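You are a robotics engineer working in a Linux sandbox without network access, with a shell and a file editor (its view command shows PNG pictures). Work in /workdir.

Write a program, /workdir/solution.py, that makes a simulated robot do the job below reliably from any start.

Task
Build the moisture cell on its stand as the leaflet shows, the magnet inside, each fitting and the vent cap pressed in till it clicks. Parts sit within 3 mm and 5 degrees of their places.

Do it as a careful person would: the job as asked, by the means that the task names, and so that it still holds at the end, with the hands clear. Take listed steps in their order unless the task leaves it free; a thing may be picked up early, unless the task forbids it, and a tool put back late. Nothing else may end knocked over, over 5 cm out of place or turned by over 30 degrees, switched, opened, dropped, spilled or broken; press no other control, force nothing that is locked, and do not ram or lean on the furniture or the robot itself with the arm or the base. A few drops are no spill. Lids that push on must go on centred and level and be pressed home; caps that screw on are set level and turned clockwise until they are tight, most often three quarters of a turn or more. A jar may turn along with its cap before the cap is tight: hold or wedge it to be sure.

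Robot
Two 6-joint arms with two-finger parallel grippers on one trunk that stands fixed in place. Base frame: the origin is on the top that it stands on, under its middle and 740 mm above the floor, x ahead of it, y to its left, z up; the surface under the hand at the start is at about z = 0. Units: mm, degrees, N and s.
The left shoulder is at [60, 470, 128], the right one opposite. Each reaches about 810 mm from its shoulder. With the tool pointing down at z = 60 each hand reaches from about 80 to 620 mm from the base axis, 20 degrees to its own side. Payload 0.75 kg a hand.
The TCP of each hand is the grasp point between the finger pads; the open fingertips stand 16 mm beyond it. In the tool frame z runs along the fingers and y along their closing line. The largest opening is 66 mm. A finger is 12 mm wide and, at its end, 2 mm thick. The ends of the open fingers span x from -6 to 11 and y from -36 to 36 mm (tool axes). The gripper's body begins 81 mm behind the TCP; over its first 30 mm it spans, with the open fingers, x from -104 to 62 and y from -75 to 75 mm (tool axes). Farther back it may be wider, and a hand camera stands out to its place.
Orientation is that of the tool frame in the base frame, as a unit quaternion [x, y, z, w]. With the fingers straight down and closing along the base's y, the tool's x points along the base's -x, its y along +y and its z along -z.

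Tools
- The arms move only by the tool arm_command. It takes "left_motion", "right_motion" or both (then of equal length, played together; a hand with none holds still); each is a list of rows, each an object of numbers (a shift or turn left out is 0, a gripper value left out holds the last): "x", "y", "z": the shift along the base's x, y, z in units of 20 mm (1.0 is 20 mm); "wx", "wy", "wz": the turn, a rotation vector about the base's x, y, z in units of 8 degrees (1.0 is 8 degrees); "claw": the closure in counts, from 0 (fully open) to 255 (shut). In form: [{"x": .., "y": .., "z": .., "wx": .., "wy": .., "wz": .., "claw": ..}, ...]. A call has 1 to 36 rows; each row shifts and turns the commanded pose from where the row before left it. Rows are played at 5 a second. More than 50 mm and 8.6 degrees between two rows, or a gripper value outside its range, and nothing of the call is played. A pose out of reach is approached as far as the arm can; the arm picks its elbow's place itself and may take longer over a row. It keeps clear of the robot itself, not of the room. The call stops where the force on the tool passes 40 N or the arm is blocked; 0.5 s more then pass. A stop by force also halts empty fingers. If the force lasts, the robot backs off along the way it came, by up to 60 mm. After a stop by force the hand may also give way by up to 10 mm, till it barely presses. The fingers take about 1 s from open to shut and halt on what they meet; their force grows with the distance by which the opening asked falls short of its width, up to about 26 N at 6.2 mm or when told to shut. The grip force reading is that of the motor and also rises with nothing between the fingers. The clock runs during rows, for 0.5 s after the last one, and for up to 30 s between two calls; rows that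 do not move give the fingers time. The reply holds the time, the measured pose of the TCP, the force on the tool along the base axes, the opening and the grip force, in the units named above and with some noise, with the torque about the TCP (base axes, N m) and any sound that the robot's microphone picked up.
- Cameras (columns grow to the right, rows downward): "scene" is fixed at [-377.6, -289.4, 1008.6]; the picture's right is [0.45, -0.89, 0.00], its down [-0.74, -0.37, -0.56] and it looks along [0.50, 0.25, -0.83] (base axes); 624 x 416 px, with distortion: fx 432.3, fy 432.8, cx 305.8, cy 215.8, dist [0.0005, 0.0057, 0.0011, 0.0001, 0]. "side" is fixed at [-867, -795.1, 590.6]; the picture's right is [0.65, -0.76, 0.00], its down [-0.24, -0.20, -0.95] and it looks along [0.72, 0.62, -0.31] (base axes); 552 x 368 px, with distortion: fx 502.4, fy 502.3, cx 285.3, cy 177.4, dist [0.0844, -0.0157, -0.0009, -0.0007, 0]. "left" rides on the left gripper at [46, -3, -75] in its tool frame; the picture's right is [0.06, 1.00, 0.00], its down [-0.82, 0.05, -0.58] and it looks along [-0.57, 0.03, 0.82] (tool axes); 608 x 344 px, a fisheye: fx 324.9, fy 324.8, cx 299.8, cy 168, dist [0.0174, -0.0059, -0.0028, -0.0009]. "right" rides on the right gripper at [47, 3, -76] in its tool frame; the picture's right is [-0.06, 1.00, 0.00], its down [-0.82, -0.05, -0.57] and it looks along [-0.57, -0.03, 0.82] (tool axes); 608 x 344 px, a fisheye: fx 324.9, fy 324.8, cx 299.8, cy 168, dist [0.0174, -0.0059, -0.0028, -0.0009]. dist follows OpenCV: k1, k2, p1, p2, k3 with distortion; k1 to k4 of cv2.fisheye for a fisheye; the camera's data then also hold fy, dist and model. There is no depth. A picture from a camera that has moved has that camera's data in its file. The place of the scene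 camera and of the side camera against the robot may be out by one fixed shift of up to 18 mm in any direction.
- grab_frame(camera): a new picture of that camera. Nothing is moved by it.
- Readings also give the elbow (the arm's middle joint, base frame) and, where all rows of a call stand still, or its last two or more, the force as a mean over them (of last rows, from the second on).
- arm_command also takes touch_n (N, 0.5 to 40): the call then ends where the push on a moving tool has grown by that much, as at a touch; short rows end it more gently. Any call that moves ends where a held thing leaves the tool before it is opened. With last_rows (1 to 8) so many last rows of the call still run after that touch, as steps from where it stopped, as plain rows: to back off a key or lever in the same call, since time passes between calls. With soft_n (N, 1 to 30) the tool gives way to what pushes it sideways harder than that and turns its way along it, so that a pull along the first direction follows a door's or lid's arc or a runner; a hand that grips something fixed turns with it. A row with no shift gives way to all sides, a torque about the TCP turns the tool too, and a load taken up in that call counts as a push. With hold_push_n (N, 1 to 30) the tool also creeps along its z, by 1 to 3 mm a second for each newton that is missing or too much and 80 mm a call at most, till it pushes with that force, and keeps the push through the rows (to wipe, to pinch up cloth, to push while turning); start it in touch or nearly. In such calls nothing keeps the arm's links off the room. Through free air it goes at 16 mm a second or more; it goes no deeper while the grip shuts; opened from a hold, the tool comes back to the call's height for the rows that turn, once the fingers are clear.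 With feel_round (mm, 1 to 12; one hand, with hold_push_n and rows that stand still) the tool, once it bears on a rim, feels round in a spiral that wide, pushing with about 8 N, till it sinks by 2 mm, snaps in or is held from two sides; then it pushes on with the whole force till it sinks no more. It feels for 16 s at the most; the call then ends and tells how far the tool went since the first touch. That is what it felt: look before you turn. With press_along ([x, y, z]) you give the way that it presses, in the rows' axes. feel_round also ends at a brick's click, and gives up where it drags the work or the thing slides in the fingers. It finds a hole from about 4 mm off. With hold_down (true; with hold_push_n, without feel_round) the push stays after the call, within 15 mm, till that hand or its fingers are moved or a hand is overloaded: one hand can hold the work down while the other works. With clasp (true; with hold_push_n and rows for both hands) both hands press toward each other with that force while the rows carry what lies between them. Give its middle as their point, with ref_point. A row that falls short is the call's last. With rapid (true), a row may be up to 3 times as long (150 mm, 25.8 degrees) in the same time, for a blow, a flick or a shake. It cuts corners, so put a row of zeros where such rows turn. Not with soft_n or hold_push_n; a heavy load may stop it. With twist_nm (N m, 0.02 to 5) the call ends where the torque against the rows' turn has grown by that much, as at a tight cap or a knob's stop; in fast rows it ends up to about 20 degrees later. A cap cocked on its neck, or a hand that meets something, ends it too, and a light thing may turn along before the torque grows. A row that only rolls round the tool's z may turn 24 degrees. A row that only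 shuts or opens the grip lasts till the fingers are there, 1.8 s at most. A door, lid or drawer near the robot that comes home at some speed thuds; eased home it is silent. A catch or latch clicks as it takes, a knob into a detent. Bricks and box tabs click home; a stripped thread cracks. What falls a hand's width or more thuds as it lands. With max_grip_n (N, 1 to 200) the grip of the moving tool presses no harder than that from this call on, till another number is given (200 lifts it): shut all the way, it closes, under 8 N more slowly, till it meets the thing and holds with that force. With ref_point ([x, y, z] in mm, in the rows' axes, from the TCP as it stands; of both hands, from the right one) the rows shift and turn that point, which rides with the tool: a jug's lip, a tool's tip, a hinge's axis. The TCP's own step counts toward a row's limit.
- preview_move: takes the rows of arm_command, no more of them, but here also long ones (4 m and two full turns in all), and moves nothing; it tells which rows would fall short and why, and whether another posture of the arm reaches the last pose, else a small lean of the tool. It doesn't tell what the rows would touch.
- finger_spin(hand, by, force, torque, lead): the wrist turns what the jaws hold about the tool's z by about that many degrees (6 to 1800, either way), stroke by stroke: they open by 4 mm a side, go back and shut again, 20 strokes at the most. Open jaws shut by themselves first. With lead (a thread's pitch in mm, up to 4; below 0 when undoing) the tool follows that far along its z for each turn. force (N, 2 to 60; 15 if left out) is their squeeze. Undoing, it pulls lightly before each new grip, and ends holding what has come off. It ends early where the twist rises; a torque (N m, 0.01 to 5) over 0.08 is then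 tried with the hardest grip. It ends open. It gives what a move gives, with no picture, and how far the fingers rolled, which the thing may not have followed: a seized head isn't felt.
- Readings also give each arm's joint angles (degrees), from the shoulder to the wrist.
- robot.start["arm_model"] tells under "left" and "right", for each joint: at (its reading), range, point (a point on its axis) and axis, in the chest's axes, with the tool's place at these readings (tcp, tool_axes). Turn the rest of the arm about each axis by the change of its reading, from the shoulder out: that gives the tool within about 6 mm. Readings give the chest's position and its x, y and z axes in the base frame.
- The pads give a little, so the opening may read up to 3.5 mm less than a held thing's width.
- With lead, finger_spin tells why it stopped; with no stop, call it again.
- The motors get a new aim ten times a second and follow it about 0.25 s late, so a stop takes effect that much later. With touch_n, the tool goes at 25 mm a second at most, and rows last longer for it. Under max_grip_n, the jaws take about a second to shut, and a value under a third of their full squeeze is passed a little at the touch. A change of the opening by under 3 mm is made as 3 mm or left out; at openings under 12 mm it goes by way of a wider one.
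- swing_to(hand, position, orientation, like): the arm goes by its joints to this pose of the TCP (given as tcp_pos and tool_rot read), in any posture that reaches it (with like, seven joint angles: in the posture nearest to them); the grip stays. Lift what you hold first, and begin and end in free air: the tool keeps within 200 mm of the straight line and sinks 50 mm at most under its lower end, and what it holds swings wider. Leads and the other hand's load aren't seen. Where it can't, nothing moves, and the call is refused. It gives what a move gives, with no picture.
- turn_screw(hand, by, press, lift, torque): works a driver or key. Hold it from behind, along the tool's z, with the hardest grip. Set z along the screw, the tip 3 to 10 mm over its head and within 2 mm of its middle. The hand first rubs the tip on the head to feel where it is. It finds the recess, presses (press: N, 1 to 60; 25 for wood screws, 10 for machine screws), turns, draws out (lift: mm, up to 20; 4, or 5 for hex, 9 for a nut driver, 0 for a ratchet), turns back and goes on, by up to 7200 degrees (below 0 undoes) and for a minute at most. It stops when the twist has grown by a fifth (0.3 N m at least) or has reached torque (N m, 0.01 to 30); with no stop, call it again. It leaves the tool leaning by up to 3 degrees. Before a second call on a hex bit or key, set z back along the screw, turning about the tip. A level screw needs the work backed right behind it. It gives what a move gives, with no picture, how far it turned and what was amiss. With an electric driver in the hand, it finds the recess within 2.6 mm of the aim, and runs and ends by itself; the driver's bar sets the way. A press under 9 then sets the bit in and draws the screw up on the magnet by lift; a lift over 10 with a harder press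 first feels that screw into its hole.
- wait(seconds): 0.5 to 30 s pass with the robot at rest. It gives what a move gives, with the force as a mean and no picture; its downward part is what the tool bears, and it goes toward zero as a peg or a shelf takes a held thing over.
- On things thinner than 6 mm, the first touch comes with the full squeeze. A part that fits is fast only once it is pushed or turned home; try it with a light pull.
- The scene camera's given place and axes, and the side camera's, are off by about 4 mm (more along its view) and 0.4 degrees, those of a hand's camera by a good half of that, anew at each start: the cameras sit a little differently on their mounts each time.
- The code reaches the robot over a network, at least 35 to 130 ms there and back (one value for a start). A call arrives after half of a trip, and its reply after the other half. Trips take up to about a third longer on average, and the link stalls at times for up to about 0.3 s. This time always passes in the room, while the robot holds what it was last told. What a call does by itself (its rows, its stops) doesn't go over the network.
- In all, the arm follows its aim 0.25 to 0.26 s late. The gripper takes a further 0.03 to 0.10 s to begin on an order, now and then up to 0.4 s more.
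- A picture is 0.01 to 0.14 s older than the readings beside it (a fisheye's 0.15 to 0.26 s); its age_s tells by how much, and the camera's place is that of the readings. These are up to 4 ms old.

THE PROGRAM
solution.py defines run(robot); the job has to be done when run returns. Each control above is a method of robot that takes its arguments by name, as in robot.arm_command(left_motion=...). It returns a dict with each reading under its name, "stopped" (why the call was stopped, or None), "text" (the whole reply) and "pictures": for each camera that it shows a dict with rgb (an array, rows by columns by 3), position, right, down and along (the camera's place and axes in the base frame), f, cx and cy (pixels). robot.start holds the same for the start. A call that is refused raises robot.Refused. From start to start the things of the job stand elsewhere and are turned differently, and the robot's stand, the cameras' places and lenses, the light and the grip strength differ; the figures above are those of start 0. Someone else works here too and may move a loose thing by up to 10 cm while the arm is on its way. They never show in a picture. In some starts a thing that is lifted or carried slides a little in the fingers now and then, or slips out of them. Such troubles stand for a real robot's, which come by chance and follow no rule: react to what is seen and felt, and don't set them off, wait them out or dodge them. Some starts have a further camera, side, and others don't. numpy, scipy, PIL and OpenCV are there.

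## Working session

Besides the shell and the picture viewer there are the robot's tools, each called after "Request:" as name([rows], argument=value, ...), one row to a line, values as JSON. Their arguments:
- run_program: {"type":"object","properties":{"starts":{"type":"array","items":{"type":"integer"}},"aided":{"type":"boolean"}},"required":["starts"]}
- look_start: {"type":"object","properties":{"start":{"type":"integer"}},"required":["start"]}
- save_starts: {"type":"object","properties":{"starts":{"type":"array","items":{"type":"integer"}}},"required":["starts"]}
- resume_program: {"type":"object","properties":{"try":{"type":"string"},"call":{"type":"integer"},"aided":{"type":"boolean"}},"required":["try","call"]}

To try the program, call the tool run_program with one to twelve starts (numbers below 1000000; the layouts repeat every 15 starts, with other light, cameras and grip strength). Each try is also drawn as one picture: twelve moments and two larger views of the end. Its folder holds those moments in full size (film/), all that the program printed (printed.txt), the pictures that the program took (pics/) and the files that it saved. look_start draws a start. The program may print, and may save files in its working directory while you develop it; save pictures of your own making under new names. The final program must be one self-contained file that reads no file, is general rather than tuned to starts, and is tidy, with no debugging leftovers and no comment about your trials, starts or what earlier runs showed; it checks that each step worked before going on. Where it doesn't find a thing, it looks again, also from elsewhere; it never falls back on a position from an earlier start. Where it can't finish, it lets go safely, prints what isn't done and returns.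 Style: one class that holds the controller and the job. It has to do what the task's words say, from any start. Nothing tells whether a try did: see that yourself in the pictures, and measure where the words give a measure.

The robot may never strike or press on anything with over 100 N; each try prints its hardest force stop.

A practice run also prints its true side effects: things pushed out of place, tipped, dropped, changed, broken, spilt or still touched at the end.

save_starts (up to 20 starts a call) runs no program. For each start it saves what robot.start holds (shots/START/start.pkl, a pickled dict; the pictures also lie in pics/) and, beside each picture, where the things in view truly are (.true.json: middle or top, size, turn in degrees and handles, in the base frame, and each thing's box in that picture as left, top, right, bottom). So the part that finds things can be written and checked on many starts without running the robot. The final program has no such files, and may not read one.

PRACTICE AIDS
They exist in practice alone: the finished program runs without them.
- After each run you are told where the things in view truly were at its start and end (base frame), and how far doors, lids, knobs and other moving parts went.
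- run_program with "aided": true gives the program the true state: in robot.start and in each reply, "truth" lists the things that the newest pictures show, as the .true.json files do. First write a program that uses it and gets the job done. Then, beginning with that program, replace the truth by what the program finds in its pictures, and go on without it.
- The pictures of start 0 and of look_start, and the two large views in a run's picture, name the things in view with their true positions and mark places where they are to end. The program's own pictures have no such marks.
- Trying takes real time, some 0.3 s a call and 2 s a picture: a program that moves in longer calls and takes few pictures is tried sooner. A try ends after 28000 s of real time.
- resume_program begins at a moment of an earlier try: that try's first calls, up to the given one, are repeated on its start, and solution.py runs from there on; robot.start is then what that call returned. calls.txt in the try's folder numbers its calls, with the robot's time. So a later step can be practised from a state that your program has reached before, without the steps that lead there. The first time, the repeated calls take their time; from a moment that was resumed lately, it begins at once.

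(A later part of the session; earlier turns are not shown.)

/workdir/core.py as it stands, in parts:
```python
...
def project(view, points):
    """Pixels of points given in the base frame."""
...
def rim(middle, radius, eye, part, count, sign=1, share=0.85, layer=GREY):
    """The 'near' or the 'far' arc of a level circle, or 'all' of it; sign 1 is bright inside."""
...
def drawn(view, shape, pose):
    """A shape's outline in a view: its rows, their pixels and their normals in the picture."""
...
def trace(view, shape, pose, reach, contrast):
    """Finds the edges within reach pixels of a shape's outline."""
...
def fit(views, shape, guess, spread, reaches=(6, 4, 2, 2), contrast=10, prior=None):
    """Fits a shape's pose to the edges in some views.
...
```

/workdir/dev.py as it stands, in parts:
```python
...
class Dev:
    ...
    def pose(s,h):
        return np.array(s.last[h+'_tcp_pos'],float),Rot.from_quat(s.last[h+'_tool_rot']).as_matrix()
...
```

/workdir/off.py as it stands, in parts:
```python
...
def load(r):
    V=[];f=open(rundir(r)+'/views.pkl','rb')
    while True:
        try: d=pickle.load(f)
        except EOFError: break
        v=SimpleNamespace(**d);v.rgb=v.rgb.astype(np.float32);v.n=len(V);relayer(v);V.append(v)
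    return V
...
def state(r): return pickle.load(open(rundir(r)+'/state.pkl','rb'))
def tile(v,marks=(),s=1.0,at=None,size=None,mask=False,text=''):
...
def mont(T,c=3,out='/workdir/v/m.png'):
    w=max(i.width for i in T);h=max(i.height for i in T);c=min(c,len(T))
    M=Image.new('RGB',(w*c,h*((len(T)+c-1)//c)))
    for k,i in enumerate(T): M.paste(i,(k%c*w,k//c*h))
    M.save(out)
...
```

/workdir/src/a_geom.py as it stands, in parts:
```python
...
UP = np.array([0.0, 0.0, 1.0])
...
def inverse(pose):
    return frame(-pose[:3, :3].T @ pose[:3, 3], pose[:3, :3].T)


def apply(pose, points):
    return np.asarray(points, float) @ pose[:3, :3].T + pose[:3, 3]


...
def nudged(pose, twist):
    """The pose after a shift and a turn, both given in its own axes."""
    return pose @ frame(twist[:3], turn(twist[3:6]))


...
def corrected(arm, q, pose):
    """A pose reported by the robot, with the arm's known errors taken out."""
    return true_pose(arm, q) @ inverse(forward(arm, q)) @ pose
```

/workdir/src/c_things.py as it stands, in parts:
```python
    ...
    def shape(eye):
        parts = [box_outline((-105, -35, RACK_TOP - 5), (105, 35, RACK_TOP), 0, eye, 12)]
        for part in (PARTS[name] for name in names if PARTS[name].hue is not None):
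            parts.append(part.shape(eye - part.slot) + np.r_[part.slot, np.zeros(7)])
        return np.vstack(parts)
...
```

```bash
cd /workdir && cat src/e_route.py src/f_find.py src/g_handle.py
```

```text
    # ------------------------------------------------------------ keeping clear

    def obstacles(self, arm):
        """What an arm has to keep clear of, by name; what has not been seen yet is allowed for broadly."""
        found = {name: thing_obstacles(name, pose) for name, pose in self.things.items() if name != arm.load}
        found['bench'] = [lambda points: points[:, 2]]
        found['robot'] = fixed_obstacles(self.arms.values())
        found['other arm'] = arm_obstacles(self.other(arm))
        found.setdefault('rack', [block(frame(), (-100, -430, 0), (400, 430, 200))])
        found.setdefault('leaflet', [block(frame(), (350, -100, 0), (700, 650, 270))])
        return found

    def clearance(self, arm, path, opening=None, load=None, ignore=(), under=()):
        """For each set of joint readings, how far the hand and its load stay from all obstacles.

        The fingers may come close to the tops of the things named in under.
        """
        opening = arm.opening if opening is None else opening
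        hand = np.vstack([HAND_BODY, finger_body(opening, -1), finger_body(opening, 1)]
                         + ([] if load is None else [load]))
        points, own = [], []
        for q in path:
            elbow, wrist, tool = links(arm, q + arm.offsets)
            placed = apply(tool, hand)
            points.append(np.vstack([placed, np.linspace(elbow, wrist, 6) - UP * 45]) + arm.shift)
            own.append(bar(arm.shoulder, elbow, 50)(placed).min())
        flat = np.vstack(points)
        nearest = np.min([obstacle(flat + UP * 12 * (name in under))
                          for name, group in self.obstacles(arm).items() if name not in ignore
                          for obstacle in group], 0)
        return np.minimum(nearest.reshape(len(path), -1).min(1), own)

    def swing(self, arm, start, end, step):
        """Joint readings from one posture evenly to another."""
        span = sum(length(a[:3, 3] - b[:3, 3]) for a, b in (
            (forward(arm, start), forward(arm, (start + end) / 2)),
            (forward(arm, (start + end) / 2), forward(arm, end))))
        count = int(1.57 * max(span / step, abs(end - start).max() / 7)) + 2
        return [start + (end - start) * share for share in eased(count)]

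    def routes(self, arm, goal, step):
        """Ways to a posture, the low and short ones first."""
        start, end = self.where(arm), true_pose(arm, goal)
        yield self.swing(arm, arm.joints, goal, step)
        for height in range(100, 420, 30):
            if height > min(start[2, 3], end[2, 3]) + 10:
                tops = [shifted(p, UP * max(height - p[2, 3], 0)) for p in (start, end)]
                rise, fall = self.line(arm, start, tops[0], step), self.line(arm, tops[1], end, step)
                if rise and fall:
                    yield rise + self.swing(arm, rise[-1], fall[0], step) + fall
        dice = np.random.default_rng(0)
        for size in np.linspace(0.2, 1, 120):
            rise = self.line(arm, start, shifted(start, UP * dice.uniform(0, 150)), step) or [arm.joints]
            fall = self.line(arm, shifted(end, UP * dice.uniform(0, 150)), end, step) or [goal]
            via = (rise[-1] + fall[0]) / 2 + size * dice.normal(size=6) * (25, 20, 20, 25, 20, 40)
            via = np.clip(via, np.maximum(arm.low + 5, (-170, -90, 30, -120, 15, -170)), arm.high - 5)
            yield rise + self.swing(arm, rise[-1], via, step) + self.swing(arm, via, fall[0], step) + fall

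    def travel(self, arm, pose, margin=15.0):
        """Takes the hand to a pose by a way that keeps clear of everything; tells whether it got there."""
        goal = joints_for(arm, pose)
        if goal is None:
            return False
        load = None if arm.load is None else apply(arm.grasp, hull_of(arm.load))
        ends = self.clearance(arm, [arm.joints, goal], load=load)
        for path in self.routes(arm, goal, 40 if load is None else 25):
            places = np.array([forward(arm, q)[:3, 3] for q in [arm.joints] + path])
            gone = np.cumsum(np.linalg.norm(np.diff(places, axis=0), axis=1))
            needed = np.minimum(margin, np.minimum(ends[0] + 0.15 * gone, ends[1] + 0.15 * (gone[-1] - gone)))
            if np.all(self.clearance(arm, path, load=load) > needed - 2):
                return self.follow(arm, path, rest=2)
        return False

    def park(self, arm):
        """Takes a hand out of the other's way."""
        return self.travel(arm, tool_at(arm.shoulder + (190, 0, 200), 0, 0))

    def viewpoint(self, arm, target, distance, heading, lean, off_axis=28.0):
        """The tool pose whose camera sees the target this far away and this far off the fingers' line."""
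        pose = tool_at(target, heading, lean)
        in_tool = CAMERA_IN_TOOL[arm.side][:3, 3] + distance * about_y(-off_axis)[:, 2]
        return shifted(pose, -pose[:3, :3] @ in_tool)

    def go_and_look(self, arm, poses, margin=20.0):
        """Looks from the first of the poses that is free; None if none is."""
        for pose in poses:
            q = joints_for(arm, pose, 6)
            if q is not None and self.clearance(arm, [q])[0] > margin and self.travel(arm, pose):
                return self.look(arm)
        return None

    # ------------------------------------------------------------ calibration

    def sight_stand(self, view, guess, reach):
        """The stand's pose as this view shows it, or None."""
        eye = view.pose[:3, 3]
        guesses = [frame(eye + (guess[:3, 3] - eye) * scale, turn(unit(guess[:3, 3] - eye) * roll) @ guess[:3, :3])
                   for scale in (0.96, 1, 1.04) for roll in (-4, -2, 0, 2, 4)]
        found = fit([view], stand_shape, align(view, stand_shape, guesses, reach),
                    (40, 40, 40, 12, 12, 12), (8, 5, 3, 2, 2))
        return found.pose if found.match > 0.55 and found.sight > 0.6 else None

    def find_stand(self, arm):
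        """Looks over the bench till it sees the stand; gives its rough pose."""
        for y in (0, 120, -120, 240, -240):
            target = point(150, y, 60)
            heading = bearing(target - arm.shoulder)
            view = self.go_and_look(arm, (self.viewpoint(arm, target, d, heading, 10) for d in (380, 430)))
            for middle in circles(view, 72, (-38, 31), 4) if view else ():
                guess = align(view, stand_shape, [upright(middle * [1, 1, 0], yaw) for yaw in range(0, 360, 6)], 12)
                pose = self.sight_stand(view, guess, 8)
                if pose is not None:
                    ring = at_height(view, project(view, apply(pose, UP * 60)), 60)
                    return upright(ring * [1, 1, 0], bearing(pose[:3, 0]))
        return None

    def calibrate(self, arm):
        """Looks at the stand from several postures, to learn the errors of the arm and of its camera."""
        target = apply(self.things['stand'], (15, 0, 60))
        views = []
        for swing, lean, off_axis in ((0, 0, 32), (-35, -12, 36), (-65, 5, 28), (-35, 25, 20), (0, 35, 18),
                                      (35, 25, 20), (65, 5, 28), (35, -12, 36), (0, 15, 20)):
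            heading = bearing(target - arm.shoulder)
            view = self.go_and_look(arm, (
                self.viewpoint(arm, target, d, heading + share * swing, lean + more, off_axis)
                for share in (1, 0.7, 0.4) for more in (0, 10, 20) for d in range(240, 440, 20)))
            if view is not None:
                views.append(view)
                self.learn_from(arm, view, 50 if len(arm.sightings) < 3 else 16)
        if len(arm.sightings) < 4:
            return False
        self.learn_fingers(arm, views)
        self.views += views
        self.dev_cal(arm, views)
        return True

    def learn_from(self, arm, view, reach):
        """Adds a view of the stand to an arm's sightings."""
        seen = self.sight_stand(view, self.things['stand'], reach)
        if seen is not None:
            arm.sightings.append((view.joints, view.reported, inverse(view.pose) @ nudged(seen, STAND_MIDDLE)))
            self.fit_errors()

    def learn_fingers(self, arm, views):
        """Finds the fingertips in the mean of an arm's pictures, in which all else is blurred."""
        mean = SimpleNamespace(**vars(views[0]))
        mean.layers, mean.free = np.mean([v.layers for v in views], 0), np.ones_like(mean.free)
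        mean.pose = nudged(CAMERA_IN_TOOL[arm.side], arm.mount)
        shape = finger_shape(arm.opening)
        guess = align(mean, shape, [frame(mean.pose[:3, 2] * d) for d in (-4, -2, 0, 2, 4)], 14, 1)
        found = fit([mean], shape, frame(guess[:3, 3]), (5, 5, 5, 0, 0, 0), (4, 3, 2, 2), 1.5, frame())
        self.dev_fing = (found.pose[:3, 3], found.match)
        if found.match > 0.55 and length(found.pose[:3, 3]) < 6:
            arm.fingertips = apply(inverse(mean.pose) @ found.pose, UP * 16)
            self.fit_errors()

    def fit_errors(self):
        """Fits the stand's place and both arms' joint offsets, base shifts and camera mounts to all sightings."""
        arms = list(self.arms.values())
        spread = np.tile(np.r_[1.5, 1, 1, 3, 3, 3, 3, 3, 3, 2.5, 2.5, 4.5, 0.3, 0.3, 0.3], 2)

        def misses(x):
            self.things['stand'] = upright((x[0], x[1], 0), x[2])
            middle = nudged(self.things['stand'], STAND_MIDDLE)
            found = [x[3:] / spread]
            for arm, errors in zip(arms, x[3:].reshape(2, 15)):
                arm.offsets, arm.shift, arm.mount = errors[:6], errors[6:9], errors[9:]
                found += [twist_between(middle, nudged(corrected(arm, q, reported), arm.mount) @ relative)
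                          / np.repeat((0.4, 0.2), 3) for q, reported, relative in arm.sightings]
            for arm in arms:
                if arm.fingertips is not None:
                    camera = nudged(CAMERA_IN_TOOL[arm.side], arm.mount)
                    found.append((apply(camera, arm.fingertips) - UP * 16) / (0.3, 0.2, 0.5))
            return np.concatenate(found)

        stand = self.things['stand']
        start = np.r_[stand[:2, 3], bearing(stand[:3, 0]),
                      np.ravel([np.r_[arm.offsets, arm.shift, arm.mount] for arm in arms])]
        self.dev_res = misses(least_squares(misses, start, loss='soft_l1', f_scale=2, max_nfev=6, x_scale='jac').x)

    # ------------------------------------------------------------ finding things

    def racked(self):
        return [name for name in FITTINGS if name in self.in_rack]

    def put(self, name, pose):
        """Notes where a thing is; the fittings in the rack go with the rack."""
        self.things[name] = pose
        if name == 'rack':
            for fitting_name in self.in_rack:
                self.things[fitting_name] = pose @ frame(PARTS[fitting_name].slot)

    def look_down(self, arm, target, distances=(360, 400, 440)):
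        """A view of a place from above."""
        heading = bearing(target - arm.shoulder)
        return self.go_and_look(arm, (self.viewpoint(arm, target, d, heading + swing, lean, 22)
                                      for lean in (-8, 8, 22) for swing in (0, 30, -30, 60, -60) for d in distances))

    def candidates(self, views, name):
        """The poses at which some views show a thing, the best supported first."""
        shape, found = shape_of(name, self.in_rack), []
        for view in views:
            for guess in guesses_for(view, name):
                if all(length(guess[:3, 3] - pose[:3, 3]) > 5
                       or (name == 'lid' and guess[:3, 0] @ pose[:3, 0] < 0.98) for _, pose in found):
                    seen = fit([view], shape, guess, (8, 8, 0.5, 0, 0, 10), (6, 3, 2))
                    if seen.match > 0.5 and seen.sight > 0.3:
                        found.append((support(views, shape, seen.pose), seen.pose))
        return sorted(found, key=lambda candidate: -candidate[0])

    def survey(self):
        """Calibrates both arms and finds the things on the bench."""
        left, right = self.arms['left'], self.arms['right']
        self.things['stand'] = self.find_stand(left)
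        for arm, places in ((left, ((100, 150), (260, 200), (230, 400), (40, 300))),
                            (right, ((60, -130), (280, -80), (280, -300), (60, -290)))):
            self.calibrate(arm)
            self.views += filter(None, [self.look_down(arm, point(x, y, 0)) for x, y in places])
            self.park(arm)
        for view in self.views:
            view.pose = nudged(corrected(view.arm, view.joints, view.reported), view.arm.mount)
        for name in ('rack', 'leaflet', 'vessel', 'lid', 'magnet', 'vent cap'):
            views = [v for v in self.views if name != 'leaflet' or v.arm is left]
            found = self.candidates(views, name)
            say(name, [(round(s, 1), p[:3, 3].round().tolist()) for s, p in found[:3]])
            self.put(name, found[0][1])

    # ------------------------------------------------------------ planning a move of a part

    def seat_of(self, name):
        """The pose at which a part belongs."""
        stand = self.things['stand']
        if name == 'vessel':
            return shifted(stand, UP * 60)
        if name == 'magnet':
            return shifted(stand, UP * 115)
        if name == 'lid':
            return shifted(stand, UP * LID_SEAT)
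        if name == 'vent cap':
            return self.things['drying tube'] @ frame(UP * PARTS['drying tube'].head)
        return self.things['lid'] @ frame(PARTS[name].port)

    def rise_of(self, name):
        """How far a part has to be raised from its seat to be free of it."""
        return {'vessel': 24, 'magnet': 50, 'lid': 50, 'vent cap': 20}.get(name) or PARTS[name].below + 12

    def rating(self, arm, poses, opening, ignore, under):
        """How well an arm can take some tool poses in a row; None if it cannot."""
        path = [joints_for(arm, pose, 6) for pose in poses]
        if any(q is None for q in path) or np.ptp(path, axis=0).max() > 90:
            return None
        room = self.clearance(arm, path, opening, ignore=ignore + ['other arm'], under=under).min()
        strain = np.max([abs(q[3]) / 40 + abs(q[5]) / 90 + max(45 - q[2], 0) / 5 + max(30 - q[4], 0) / 5 for q in path])
        return min(room, 6) * 3 + min(room, 25) * 0.5 - strain if room > 1 else None

    def best_tool(self, arm, name, pose, grip, yaws, placing):
        """The best tool pose for a grip of a part at a pose, with its rating."""
        best = (-np.inf, None)
        for yaw in yaws:
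            tool = pose @ upright((0, 0, 0), yaw) @ grip.tool
            poses = [backed(tool, 55), backed(tool, 25), tool,
                     shifted(tool, UP * self.rise_of(name) / 2), shifted(tool, UP * self.rise_of(name))]
            opening = grip.width + 8 if placing else grip.opening
            ignore = [name] + ['vessel'] * (placing and name in ('magnet', 'lid'))
            under = ['bench', 'rack', 'lid', 'drying tube'][:4 if name == 'vent cap' else 3]
            if placing and name == 'lid':
                ignore.append('stand')
            rating = self.rating(arm, poses, opening, ignore, under)
            if rating is not None and rating > best[0]:
                best = (rating, tool)
        return best

    def plan(self, name):
        """Chooses the arm and the grip with which a part can be both taken and put in its seat."""
        best = None
        for arm in self.arms.values():
            for grip in grips_of(name):
                take, tool = self.best_tool(arm, name, self.things[name], grip, yaws_of(name), False)
                if tool is not None:
                    yaws = (0,) if name == 'lid' else range(0, 360, 10)
                    rating = take + self.best_tool(arm, name, self.seat_of(name), grip, yaws, True)[0] - grip.cost
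                    if rating > (-np.inf if best is None else best.rating):
                        best = SimpleNamespace(rating=rating, arm=arm, grip=grip, tool=tool)
        return best

    # ------------------------------------------------------------ taking a part

    def look_again(self, view, name):
        """Where a close view shows a part that should stand at its known place; None if it is not there."""
        thing = 'rack' if name in self.in_rack else name
        shape, pose = shape_of(thing, self.in_rack), self.things[thing]
        guess = on_level(view, align(view, shape, [pose], 14), pose[2, 3], UP * 0)
        seen = fit([view], shape, guess, (6, 6, 1.5, 0.3, 0.3, 5))
        say('  again', name, seen.pose[:3, 3] - pose[:3, 3], 'match', seen.match, 'sight', seen.sight, 'view', view.n)
        if seen.match < 0.45 or seen.sight < 0.25:
            return None
        self.put(thing, seen.pose)
        return self.things[name]

    def take(self, name, plan):
        arm, grip = plan.arm, plan.grip
        in_part = inverse(self.things[name]) @ plan.tool
        self.open_to(arm, grip.opening)
        if not self.travel(arm, backed(plan.tool, 55)):
            return False
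        pose = self.look_again(self.look(arm), name)
        if pose is None:
            return False
        tool = pose @ in_part
        self.move(arm, backed(tool, 14), 10)
        self.settle(arm, backed(tool, 14), 1.2)
        self.move(arm, tool, 5)
        self.settle(arm, tool, 1.0)
        before = self.where(arm)
        self.open_to(arm, 0)
        say('  grip miss', twist_between(tool, before), 'moved', twist_between(before, self.where(arm)), 'op', arm.opening)
        arm.load, arm.grasp, arm.grip = name, inverse(before) @ pose, grip
        arm.grasp[1, 3] = inverse(grip.tool)[1, 3]
        if name in self.in_rack:
            self.in_rack.remove(name)
        self.move(arm, shifted(before, UP * self.rise_of(name)), 6)
        return True
```

```bash
cd /workdir && cat exp/dev.py exp/e4.py off.py
```

```text
import pickle,time
np.set_printoptions(precision=1,suppress=True,linewidth=200,floatmode='fixed',sign=' ')
DEVF=open('dev.txt','w');VIEWS=[];T0=time.time()
def say(*a): print(*[round(float(x),2) if isinstance(x,(float,np.floating)) else x for x in a],file=DEVF,flush=True)
_look=CellBuilder.look
def look(self,arm,*a,**k):
    v=_look(self,arm,*a,**k)
    d={k:x for k,x in vars(v).items() if k not in('layers','rgb','arm')};d['rgb']=v.rgb.astype(np.uint8);d['side']=arm.side;d['tool']=self.where(arm);d['opening']=arm.opening
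    d['tag']=getattr(self,'tag','');d['things']=dict(self.things);d['load']=arm.load;d['grasp']=arm.grasp
    v.n=len(VIEWS);VIEWS.append(v.n);pickle.dump(d,open('views.pkl','ab'));return v
CellBuilder.look=look
def dev_cal(self,arm,views):
    r=self.dev_res[30:30+6*sum(len(a.sightings) for a in self.arms.values())].reshape(-1,6)*np.repeat((.4,.2),3)
    say('cal',arm.side,len(views),len(arm.sightings),'q',arm.offsets,'sh',arm.shift,'mt',arm.mount,'rms',(10*np.sqrt((r**2).mean(0))),'stand',self.things['stand'][:2,3],bearing(self.things['stand'][:3,0]),'fing',*self.dev_fing,'real',time.time()-T0)
CellBuilder.dev_cal=dev_cal
def save_state(b):
    pickle.dump(dict(arms=b.arms,things=b.things),open('state.pkl','wb'))

class Counted:
    def __init__(s,r,n=0): s.r=r;s.n=n;s.start=r.start;s.Refused=r.Refused;s.truth={}
    def __getattr__(s,k):
        def call(**kw):
            s.n+=1;rep=getattr(s.r,k)(**kw)
            if k=='grab_frame':
                for t in rep.get('truth') or []: s.truth[t['name']]=t
            ex={a:b for a,b in rep.items() if a not in('text','pictures','truth','chest position','chest axes') and not a.startswith(('left_','right_','time_s')) and b is not None}
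            if ex: say('   call',s.n,{a:b for a,b in kw.items() if 'motion' not in a},ex)
            open('texts.txt','a').write(f'--- {s.n} {k}\n'+rep.get('text','')+'\n')
            return rep
        return call
def checkpoint(b,name):
    b.note(b.robot.wait(seconds=.5))
    pickle.dump(dict(n=b.robot.n,d={k:v for k,v in vars(b).items() if k not in('robot','views')}),open(f'ck_{name}.pkl','wb'));say('== checkpoint',name,b.robot.n,'t',b.reply['time_s'],'real',time.time()-T0)
def restore(robot,run,name):
    import glob
    c=pickle.load(open(glob.glob(f'/workdir/runs/{run}*/ck_{name}.pkl')[0],'rb'));b=CellBuilder.__new__(CellBuilder);vars(b).update(c['d']);b.robot=Counted(robot,c['n']);b.views=[];return b
TN={'vessel':'titration vessel','lid':'cell lid','magnet':'stirring magnet','rack':'fitting holder'}
def tell(b,*names,cam='scene'):
    b.robot.truth={}
    for c in (cam,'left','right'):
        if all(TN.get(n,n) in b.robot.truth for n in names): break
        b.robot.grab_frame(camera=c)
    for n in names:
        t=b.robot.truth.get(TN.get(n,n));say('   truth',n,t and (t['centre'],'yaw',t['yaw'],'tilt',t['tilt']))
def feel(b,a,tag=''):
    r=b.reply;say('  ',tag,'tcp',b.where(a)[:3,3],'F',np.array(r[a.side+'_ft_force']),'M',10*np.array(r[a.side+'_wrist_torque']),'op',a.opening,'grip',r[a.side+'_grasp_force'])
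def pose_str(T): return f"{T[:3,3]} yaw {bearing(T[:3,0]):.1f} tilt {np.degrees(T[:2,2])}"
def run(robot):
    b=CellBuilder(Counted(robot));L,R=b.arms['left'],b.arms['right']
    b.tag='cal';b.survey();save_state(b);checkpoint(b,'survey')
    b.tag='vessel';t=time.time();plan=b.plan('vessel');a=plan.arm
    say('plan',a.side,plan.rating,joints_for(a,plan.tool),'lean',180-tilt_of(plan.tool),time.time()-t)
    say(b.take('vessel',plan));feel(b,a,'lifted');tell(b,'vessel');v=b.look(a)
    P=b.where(a)@a.grasp;f=fit([v],vessel_shape,P,(2,2,2,8,8,0),(10,6,3,2));say('inhand',pose_str(P),pose_str(f.pose),f.match,f.sight)
    checkpoint(b,'lifted')
    b.move(a,shifted(b.where(a),UP*60));b.robot.wait(seconds=5);tell(b,'vessel');v=b.look(a)
    P=b.where(a)@a.grasp;f=fit([v],vessel_shape,P,(2,2,2,8,8,0),(10,6,3,2));say('inhand',pose_str(P),pose_str(f.pose),f.match,f.sight)
from core import *
import pickle,glob,json
from PIL import Image,ImageDraw
np.set_printoptions(precision=1,suppress=True,linewidth=200,floatmode='fixed',sign=' ')
def rundir(r): return sorted(glob.glob(f'/workdir/runs/{r}*'))[0]
def load(r):
    V=[];f=open(rundir(r)+'/views.pkl','rb')
    while True:
        try: d=pickle.load(f)
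        except EOFError: break
        v=SimpleNamespace(**d);v.rgb=v.rgb.astype(np.float32);v.n=len(V);relayer(v);V.append(v)
    return V
def relayer(v):
    v.layers=make_view(dict(right=(1,0,0),down=(0,1,0),along=(0,0,1),position=(0,0,0),f=1,cx=0,cy=0,rgb=v.rgb)).layers
def state(r): return pickle.load(open(rundir(r)+'/state.pkl','rb'))
def tile(v,marks=(),s=1.0,at=None,size=None,mask=False,text=''):
    im=v.rgb.copy()
    if mask: im[v.free==0]*=(1,.6,.6)
    im=cv2.resize(im.clip(0,255).astype(np.uint8),None,fx=s,fy=s,interpolation=cv2.INTER_CUBIC)
    for shape,pose in marks:
        for q in (drawn(v,shape,pose)[1] if callable(shape) else project(v,apply(pose,shape))): cv2.circle(im,tuple(np.rint((q+.5)*s-.5).astype(int).tolist()),1 if s>=2 else 0,(255,0,255),-1)
    if at is not None: im=cv2.getRectSubPix(im,(int(size*s),)*2,tuple(map(float,project(v,at)*s)))
    if v.fisheye: im=im[::-1,::-1]
    im=Image.fromarray(np.ascontiguousarray(im));ImageDraw.Draw(im).text((2,2),f'{v.n} {v.tag} {text}',fill=(255,128,0));return im
def mont(T,c=3,out='/workdir/v/m.png'):
    w=max(i.width for i in T);h=max(i.height for i in T);c=min(c,len(T))
    M=Image.new('RGB',(w*c,h*((len(T)+c-1)//c)))
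    for k,i in enumerate(T): M.paste(i,(k%c*w,k//c*h))
    M.save(out)
def truth(s):
    seen={}
    for f in sorted(glob.glob(f'/workdir/shots/{s%15}/pics/*.true.json')):
        for t in json.load(open(f))['things']: seen[t['name']]=t
    return seen
if __name__=='__main__':
    import sys,argparse
    p=argparse.ArgumentParser();p.add_argument('run');p.add_argument('idx',nargs='*',type=int);p.add_argument('-c',type=int,default=3);p.add_argument('-s',type=float,default=.85);p.add_argument('-t');p.add_argument('-m',action='store_true')
    a=p.parse_args();V=load(a.run)
    V=[V[i] for i in a.idx] if a.idx else [v for v in V if not a.t or any(t in v.tag for t in a.t.split(','))]
    mont([tile(v,s=a.s,mask=a.m) for v in V],a.c)
```

Request:
run_program(starts=[1], aided=true)

```text
start 1: the program ran to its end; ended at 158 s after 73 calls; force stops 0; side effects: cell vessel is still touched; picture: runs/012_start1/film.png
truly, at the start (base frame, mm): titration vessel middle [162.0, 133.0, 43.0], turned -59.0 degrees; cell lid middle [39.0, 287.0, 14.0], turned 179.0 degrees; stirring magnet middle [-3.0, -192.0, 4.0], turned 91.0 degrees; septum stopper middle [169.0, -194.0, 96.0], turned 82.0 degrees; dosing tip middle [153.0, -306.0, 78.0], turned 82.0 degrees; drain tip middle [163.0, -231.0, 72.0], turned 82.0 degrees; platinum electrode middle [174.0, -157.0, 85.0], turned 82.0 degrees; drying tube middle [158.0, -269.0, 128.0], turned 82.0 degrees; vent cap middle [246.0, -259.0, 12.0], turned 63.0 degrees; fitting holder middle [163.0, -231.0, 46.0], turned -98.0 degrees; leaflet middle [451.0, 220.0, 133.0], turned -70.0 degrees; small parts holder middle [60.0, -225.0, 11.0], turned -90.0 degrees; bottle cap middle [725.0, 507.0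, 227.0], turned -93.0 degrees
truly, at the end (base frame, mm): titration vessel middle [159.0, 131.0, 128.0], turned -61.0 degrees; cell lid middle [39.0, 287.0, 14.0], turned 179.0 degrees; stirring magnet middle [-3.0, -192.0, 4.0], turned 91.0 degrees; septum stopper middle [169.0, -194.0, 96.0], turned 82.0 degrees; dosing tip middle [153.0, -306.0, 78.0], turned 82.0 degrees; drain tip middle [163.0, -231.0, 72.0], turned 82.0 degrees; platinum electrode middle [174.0, -157.0, 85.0], turned 82.0 degrees; drying tube middle [158.0, -269.0, 128.0], turned 82.0 degrees; vent cap middle [246.0, -259.0, 12.0], turned 63.0 degrees; leaflet middle [451.0, 220.0, 133.0], turned -70.0 degrees; fitting holder middle [163.0, -231.0, 46.0], turned -98.0 degrees; small parts holder middle [60.0, -225.0, 11.0], turned -90.0 degrees
```

```bash
cd /workdir && cat runs/012_start1/dev.txt; python3 off.py 012 -t vessel -s 1.0 -c 2; tail -n 30 runs/012_start1/texts.txt | cut -c1-600
```

```text
   call 1 {} {"left joints allow a turn about the tool's z of": [170.0, -170.0]}
   call 2 {'camera': 'left'} {'taken': ''}
   call 3 {} {"left joints allow a turn about the tool's z of": [170.0, -170.0]}
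   call 4 {'camera': 'left'} {'taken': ''}
   call 5 {} {"left joints allow a turn about the tool's z of": [130.0, -210.0]}
   call 6 {'camera': 'left'} {'taken': ''}
   call 7 {} {"left joints allow a turn about the tool's z of": [90.0, -250.0]}
   call 8 {'camera': 'left'} {'taken': ''}
   call 9 {} {"left joints allow a turn about the tool's z of": [110.0, -230.0]}
   call 10 {'camera': 'left'} {'taken': ''}
   call 11 {} {"left joints allow a turn about the tool's z of": [180.0, -170.0]}
   call 12 {'camera': 'left'} {'taken': ''}
   call 13 {} {"left joints allow a turn about the tool's z of": [240.0, -100.0]}
   call 14 {'camera': 'left'} {'taken': ''}
   call 15 {} {"left joints allow a turn about the tool's z of": [250.0, -90.0]}
   call 16 {'camera': 'left'} {'taken': ''}
   call 17 {} {"left joints allow a turn about the tool's z of": [210.0, -130.0]}
   call 18 {'camera': 'left'} {'taken': ''}
   call 19 {} {"left joints allow a turn about the tool's z of": [170.0, -170.0]}
   call 20 {'camera': 'left'} {'taken': ''}
cal left 9 9 q [ 0.0 -0.4 -0.2 -4.2  1.5  2.5] sh [ 0.0  0.0 -2.2] mt [-1.7 -0.1  1.9 -0.0 -0.1 -0.0] rms [ 2.8  1.9  5.3  1.5  2.0  1.3] stand [140.2  -7.4] -0.95 fing [ 0.3  1.3  0.6] 0.82 real 35.37
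   call 21 {} {"left joints allow a turn about the tool's z of": [170.0, -170.0]}
   call 22 {'camera': 'left'} {'taken': ''}
   call 23 {} {"left joints allow a turn about the tool's z of": [170.0, -170.0]}
   call 24 {'camera': 'left'} {'taken': ''}
   call 25 {} {"left joints allow a turn about the tool's z of": [170.0, -170.0]}
   call 26 {'camera': 'left'} {'taken': ''}
   call 27 {} {"left joints allow a turn about the tool's z of": [170.0, -170.0]}
   call 28 {'camera': 'left'} {'taken': ''}
   call 29 {} {"left joints allow a turn about the tool's z of": [170.0, -170.0]}
   call 30 {} {"right joints allow a turn about the tool's z of": [170.0, -170.0]}
   call 31 {'camera': 'right'} {'taken': ''}
   call 32 {} {"right joints allow a turn about the tool's z of": [130.0, -210.0]}
   call 33 {'camera': 'right'} {'taken': ''}
   call 34 {} {"right joints allow a turn about the tool's z of": [110.0, -230.0]}
   call 35 {'camera': 'right'} {'taken': ''}
   call 36 {} {"right joints allow a turn about the tool's z of": [110.0, -240.0]}
   call 37 {'camera': 'right'} {'taken': ''}
   call 38 {} {"right joints allow a turn about the tool's z of": [170.0, -170.0]}
   call 39 {'camera': 'right'} {'taken': ''}
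   call 40 {} {"right joints allow a turn about the tool's z of": [240.0, -110.0]}
   call 41 {'camera': 'right'} {'taken': ''}
   call 42 {} {"right joints allow a turn about the tool's z of": [250.0, -90.0]}
   call 43 {'camera': 'right'} {'taken': ''}
   call 44 {} {"right joints allow a turn about the tool's z of": [210.0, -130.0]}
   call 45 {'camera': 'right'} {'taken': ''}
   call 46 {} {"right joints allow a turn about the tool's z of": [170.0, -170.0]}
   call 47 {'camera': 'right'} {'taken': ''}
cal right 9 9 q [-0.3  0.0  0.1  1.5  2.2 -1.9] sh [-0.1 -4.6 -1.7] mt [-2.1 -2.1 -3.0  0.1  0.2  0.1] rms [ 3.5  2.4  4.8  1.4  2.0  1.1] stand [146.6  -1.6] -0.2 fing [ 0.5 -0.6 -0.2] 0.88 real 80.32
   call 48 {} {"right joints allow a turn about the tool's z of": [170.0, -170.0]}
   call 49 {'camera': 'right'} {'taken': ''}
   call 50 {} {"right joints allow a turn about the tool's z of": [170.0, -170.0]}
   call 51 {'camera': 'right'} {'taken': ''}
   call 52 {} {"right joints allow a turn about the tool's z of": [170.0, -170.0]}
   call 53 {'camera': 'right'} {'taken': ''}
   call 54 {} {"right joints allow a turn about the tool's z of": [170.0, -170.0]}
   call 55 {'camera': 'right'} {'taken': ''}
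   call 56 {} {"right joints allow a turn about the tool's z of": [170.0, -170.0]}
rack [(np.float64(2.0), [154.0, -234.0, -0.0]), (np.float64(1.7), [153.0, -233.0, -0.0]), (np.float64(1.7), [153.0, -233.0, -0.0])]
leaflet [(np.float64(1.5), [355.0, 186.0, 0.0]), (np.float64(1.0), [357.0, 181.0, 0.0]), (np.float64(0.7), [352.0, 185.0, 0.0])]
vessel [(np.float64(1.8), [156.0, 132.0, 0.0]), (np.float64(-5.3), [7.0, 9.0, 0.0])]
lid [(np.float64(1.6), [33.0, 303.0, -0.0]), (np.float64(1.4), [31.0, 302.0, -0.0]), (np.float64(-0.3), [33.0, 298.0, -0.0])]
magnet [(np.float64(4.8), [-12.0, -192.0, 4.0]), (np.float64(-0.3), [72.0, 306.0, 16.0]), (np.float64(-1.5), [-3.0, -180.0, 16.0])]
vent cap [(np.float64(1.3), [237.0, -259.0, 9.0]), (np.float64(0.8), [30.0, 235.0, 9.0]), (np.float64(-0.6), [63.0, 307.0, 9.0])]
== checkpoint survey 57 t 127.0 real 111.58
plan left 60.71 [-81.4   4.6 111.1   4.2  63.4   3.2] lean 0.0 3.44
   call 58 {} {"left joints allow a turn about the tool's z of": [170.0, -170.0]}
   call 59 {} {"left joints allow a turn about the tool's z of": [170.0, -170.0]}
   call 60 {'camera': 'left'} {'taken': ''}
  again vessel [-2.0  2.1  2.1] match 0.57 sight 0.63 view 27
   call 61 {} {"left joints allow a turn about the tool's z of": [170.0, -170.0]}
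   call 62 {} {"left joints allow a turn about the tool's z of": [170.0, -170.0]}
   call 63 {} {"left joints allow a turn about the tool's z of": [170.0, -170.0]}
   call 64 {} {"left joints allow a turn about the tool's z of": [170.0, -170.0]}
   call 65 {} {"left joints allow a turn about the tool's z of": [170.0, -170.0]}
  grip miss [-0.4 -0.7 -0.5 -0.0 -0.1  0.1] moved [ 0.1 -0.9  0.5  0.2  0.1 -0.2] op 4.5
   call 66 {} {"left joints allow a turn about the tool's z of": [170.0, -170.0]}
True
   lifted tcp [ 112.9  127.5  118.7] F [ 1.2 -0.4 -4.1] M [-1.0  0.5  0.1] op 4.5 grip 30.9
   call 67 {'camera': 'scene'} {'taken': ''}
   truth vessel ([159.0, 131.0, 66.0], 'yaw', -61.0, 'tilt', 0)
   call 68 {'camera': 'left'} {'taken': ''}
inhand [ 150.4  133.7   24.1] yaw -16.2 tilt [ 0.3 -0.2] [ 151.8  131.9   23.5] yaw -16.2 tilt [-0.8  0.3] 0.57 0.52
== checkpoint lifted 69 t 149.4 real 130.08
   call 70 {} {"left joints allow a turn about the tool's z of": [170.0, -170.0]}
   call 72 {'camera': 'scene'} {'taken': ''}
   truth vessel ([159.0, 131.0, 128.0], 'yaw', -61.0, 'tilt', 0)
   call 73 {'camera': 'left'} {'taken': ''}
inhand [ 150.2  133.5   85.4] yaw -16.3 tilt [ 0.2  0.0] [ 152.9  130.9   84.4] yaw -16.3 tilt [-1.3  0.4] 0.59 0.52
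right_elbow: [-28.0, -472.1, 421.0]
left joints allow a turn about the tool's z of: [170.0, -170.0]
chest position: [-0.1, -0.2, 128.1]
chest axes: [[1.0, 0.0, 0.0], [0.0, 1.0, 0.0], [0.0, 0.0, 1.0]]
--- 71 wait
time_s: 157.5
left_tcp_pos: [123.0, 118.9, 180.3]
left_tool_rot: [0.678, 0.734, 0.021, 0.03]
left_ft_force: [0.0, 0.3, -2.8]
left_mean force: [0.31, 0.64, -3.28]
left_wrist_torque: [-0.09, 0.06, 0.0]
left_opening: 4.5
left_grasp_force: 30.8
left_joint angles: [82.1, -0.6, 0.0, 100.0, -4.1, 79.5, -2.7]
left_elbow: [68.0, 414.0, 428.9]
right_tcp_pos: [260.1, -470.1, 331.4]
right_tool_rot: [0.02, 0.999, -0.012, 0.022]
right_ft_force: [0.4, -0.7, 0.5]
right_mean force: [-0.32, 0.03, -0.41]
right_wrist_torque: [0.0, -0.03, 0.05]
right_opening: 66.0
right_grasp_force: 0.0
right_joint angles: [1.5, -27.9, 0.0, 96.4, -1.6, 109.0, 3.2]
right_elbow: [-28.0, -472.1, 421.0]
chest position: [-0.1, -0.2, 128.1]
chest axes: [[1.0, 0.0, 0.0], [0.0, 1.0, 0.0], [0.0, 0.0, 1.0]]
--- 72 grab_frame
taken
--- 73 grab_frame
taken
```

View /workdir/v/m.png

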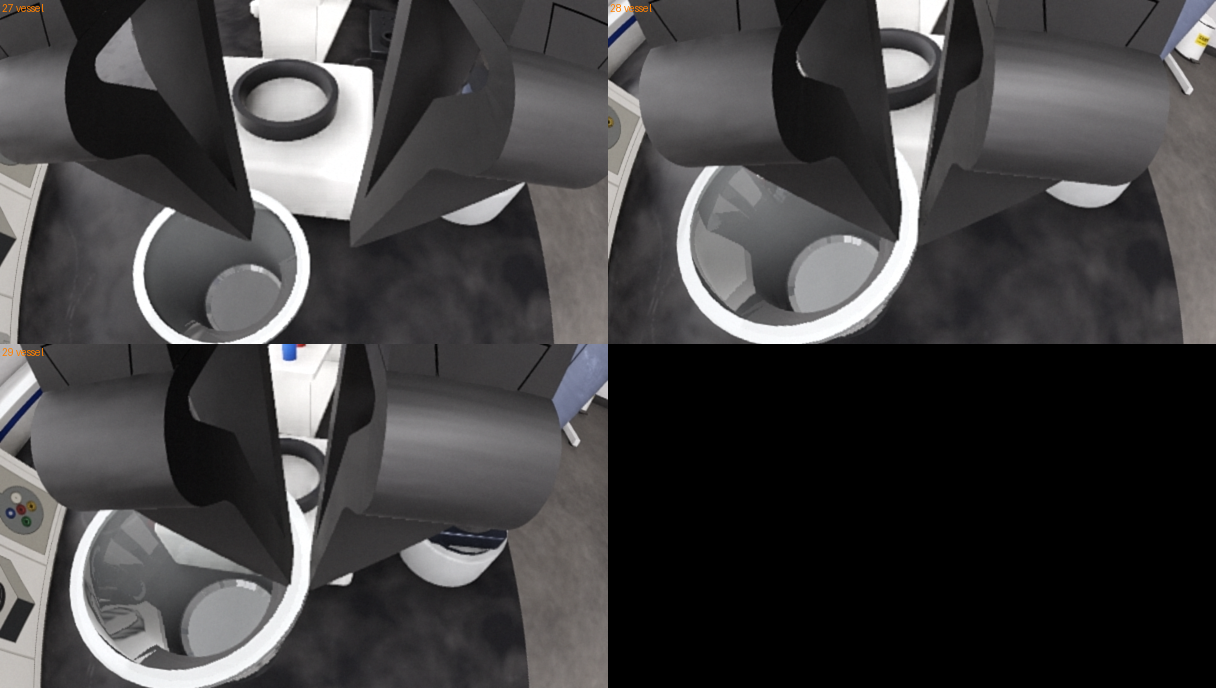

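```bash
cd /workdir && sed -i "s/if a not in('text','pictures','truth','chest position','chest axes') and not a.startswith(('left_','right_','time_s'))/if a not in('text','pictures','truth','chest position','chest axes','taken') and not a.startswith(('left','right','time_s'))/" exp/dev.py && cat > /tmp/a.py <<'E'
import sys;sys.path.insert(0,'/workdir')
from off import *
V=load('012');T=[]
for i in (27,28):
    v=V[i];P=v.things['vessel'] if i==27 else v.tool@v.grasp
    f=fit([v],vessel_shape,P,(6,6,6,3,3,0),(14,10,6,3,2));print(f.pose[:3,3],f.match,f.sight,np.degrees(f.pose[:2,2]))
    T.append(tile(v,[(vessel_shape,f.pose)],s=2.5,at=apply(f.pose,UP*84),size=270,mask=True))
mont(T,2)
E
python3 /tmp/a.py
```

```text
[ 159.3  129.5    2.9] 0.5882352941176471 0.6296296296296297 [-3.9  2.6]
[ 154.6  131.8   21.9] 0.5689655172413793 0.5370370370370371 [-2.2  0.3]
```

View /workdir/v/m.png

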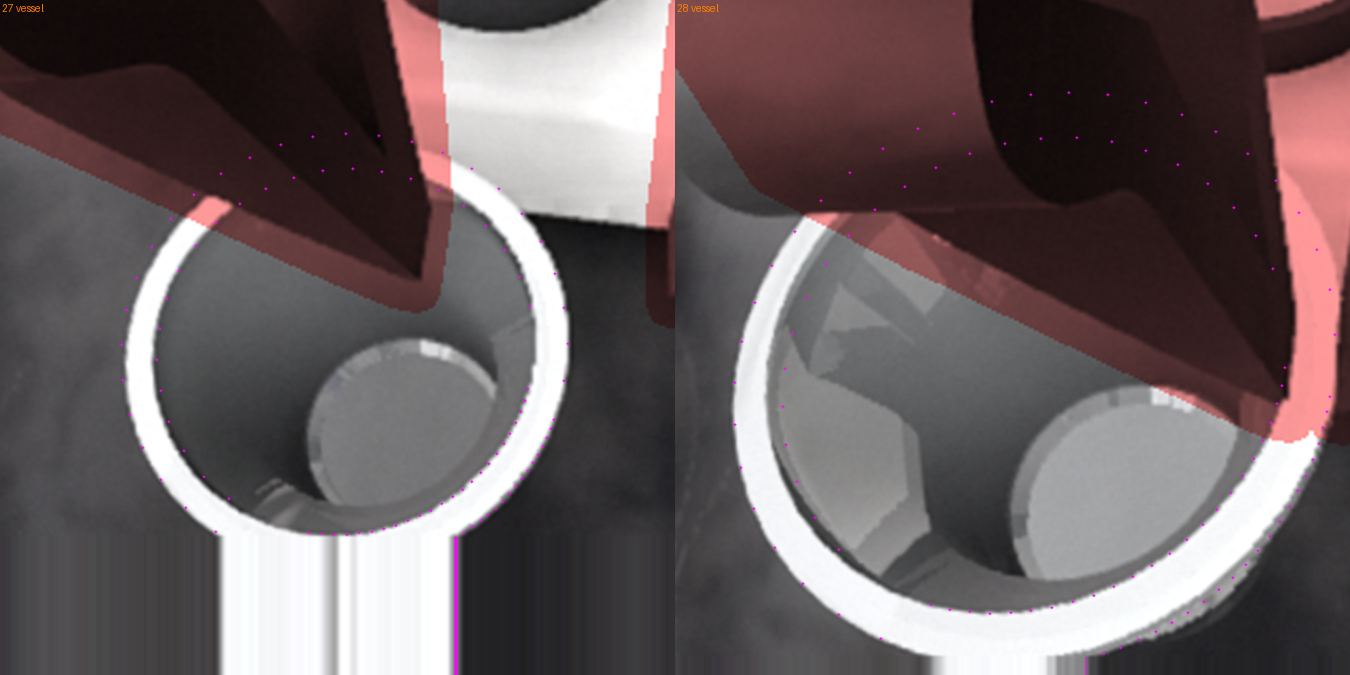

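```bash
cd /workdir && cat >> off.py <<'E'
E
python3 - <<'E'
s=open('/workdir/off.py').read()
add='''
def shapefit(groups,make,p0,sp,reaches=(6,4,3,2,2),contrast=10):
    """groups: list of (views,pose,spread); make(p)->shape. Fits p and the poses."""
    p0=np.array(p0,float);n=len(p0);x=np.r_[p0,np.zeros(6*len(groups))]
    S=np.r_[sp,np.ravel([np.maximum(g[2],1e-3) for g in groups])];x0=x.copy()
    for reach in reaches:
        obs=[]
        for k,(vs,P,_) in enumerate(groups):
            pose=nudged(P,x[n+6*k:n+6*k+6])
            for v in vs:
                rows,pix,nor=drawn(v,make(x[:n]),pose);t=trace(v,make(x[:n]),pose,reach,contrast)
                idx=[np.argmin(np.linalg.norm(rows[:,:3]-q,axis=1)) for q in t.points]
                obs.append((k,v,np.array(idx,int),t))
        def res(x,per=False):
            o=[]
            for k,v,idx,t in obs:
                pose=nudged(groups[k][1],x[n+6*k:n+6*k+6]);rows=make(x[:n])(apply(inverse(pose),v.pose[:3,3]))
                o.append(((project(v,apply(pose,rows[idx,:3]))-t.pixels)*t.normals).sum(1)/.5)
            return o if per else np.concatenate(o+[(x-x0)/S])
        x=least_squares(res,x,loss='cauchy',f_scale=reach/2,max_nfev=8).x
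    r=res(x,True)
    print('match',[f'{v.n}:{(abs(a)<1.6).sum()}/{t.visible}' for a,(k,v,i,t) in zip(r,obs)])
    return x[:n],[nudged(g[1],x[n+6*k:n+6*k+6]) for k,g in enumerate(groups)]
'''
s=s.replace("if __name__=='__main__':",add+"if __name__=='__main__':")
open('/workdir/off.py','w').write(s)
E
cat > /tmp/a.py <<'E'
import sys;sys.path.insert(0,'/workdir')
from off import *
def make(p):
    R,r,zt,zo,zi=p
    return lambda eye: np.vstack([rim(UP * zt, R, eye, 'far', 30, 1, 0.95), rim(UP * zo, R, eye, 'near', 30, 1, 0.95),
                      rim(UP * zi, r, eye, 'far', 24, -1), rim(UP * zt, r, eye, 'near', 24, -1)])
G=[]
for run in ('012','011_start4','011_start5'):
    V=load(run);st=state(run);P=st['things']['vessel']
    for v in V:
        a=st['arms'][v.side];v.pose=nudged(corrected(a,v.joints,v.reported),a.mount)
    vs=[v for v in V if v.load is None and trace(v,vessel_shape,P,3,14).visible>50 and len(trace(v,vessel_shape,P,3,14).points)>40]
    print(run,[v.n for v in vs])
    G.append((vs,P,(5,5,.3,0,0,0)))
    if run=='012': G+=[([V[i]],V[i].tool@V[i].grasp,(2,2,2,1,1,0)) for i in (28,29)];V0=V
p,Ps=shapefit(G,make,(41,36,86,82,82),(2,2,2,2,2),(8,6,4,3,2,2))
np.set_printoptions(precision=2);print(p)
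for P,g in zip(Ps,G):print(P[:3,3]-g[1][:3,3],np.degrees(P[:2,2]))
mont([tile(V0[i],[(make(p),P)],s=2.5,at=apply(P,UP*84),size=270) for i,P in ((27,Ps[0]),(28,Ps[1]))],2)
E
python3 /tmp/a.py
```

```text
012 [0, 2, 3, 6, 7, 8, 10, 13, 14, 15, 17, 18, 19, 20, 21, 22, 23]Traceback (most recent call last):
  File "/tmp/a.py", line 9, in <module>
    V=load(run);st=state(run);P=st['things']['vessel']
                                ~~~~~~~~~~~~^^^^^^^^^^
KeyError: 'vessel'
```

View /workdir/v/m.png

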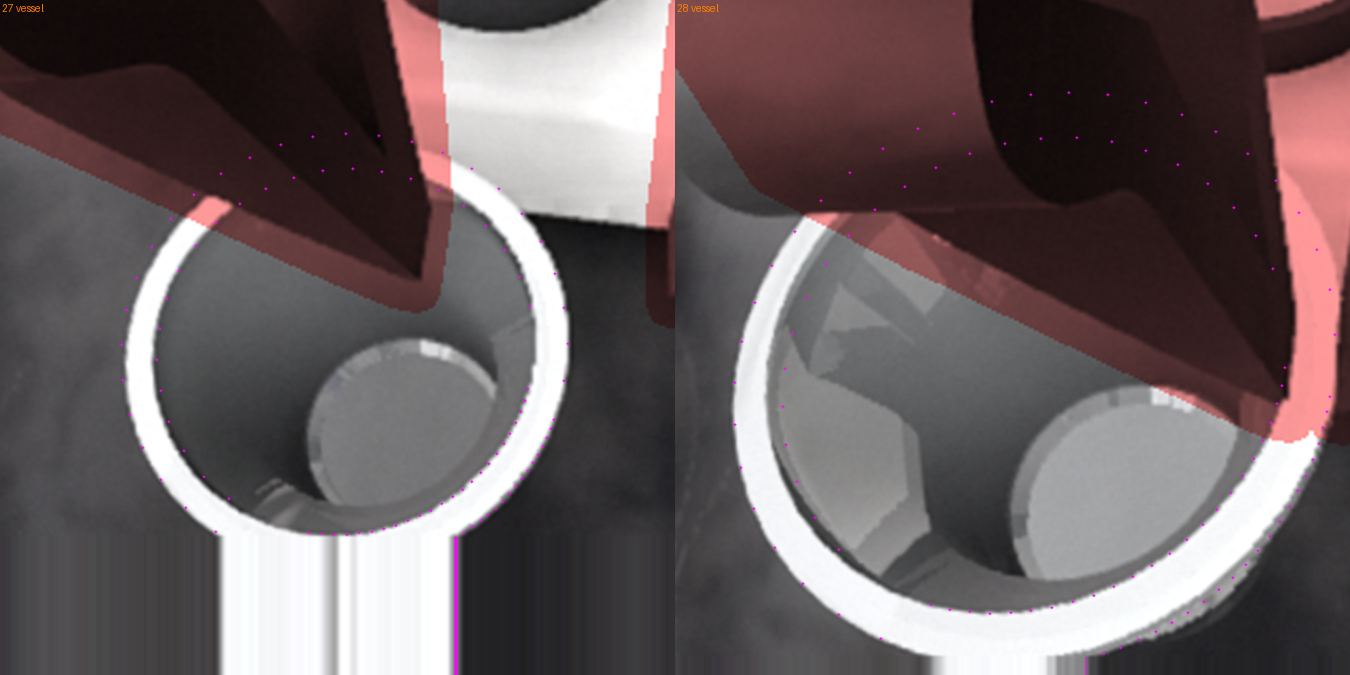

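```bash
cd /workdir && sed -i "s/for run in ('012','011_start4','011_start5'):/for run in ('012',):/; s/vs=\[v for v in V if v.load is None and .*/vs=[v for v in V if v.load is None and fit([v],vessel_shape,P,(1,1,1,0,0,0),(3,2)).sight>.5 and length(v.pose[:3,3]-P[:3,3])<400]/" /tmp/a.py && python3 /tmp/a.py
```

```text
012 [0, 2, 6, 7, 8, 10, 27]
match ['0:107/108', '2:84/85', '6:44/53', '7:74/78', '8:99/99', '10:100/108', '27:29/71', '28:56/56', '29:54/54']
[ 42.30  36.71  83.07  83.55  83.18]
[-1.14  0.10  0.00] [ 0.00  0.00]
[ 2.09 -2.68  0.05] [-0.42 -0.10]
[ 1.59 -3.62  0.92] [-0.13  0.18]
```

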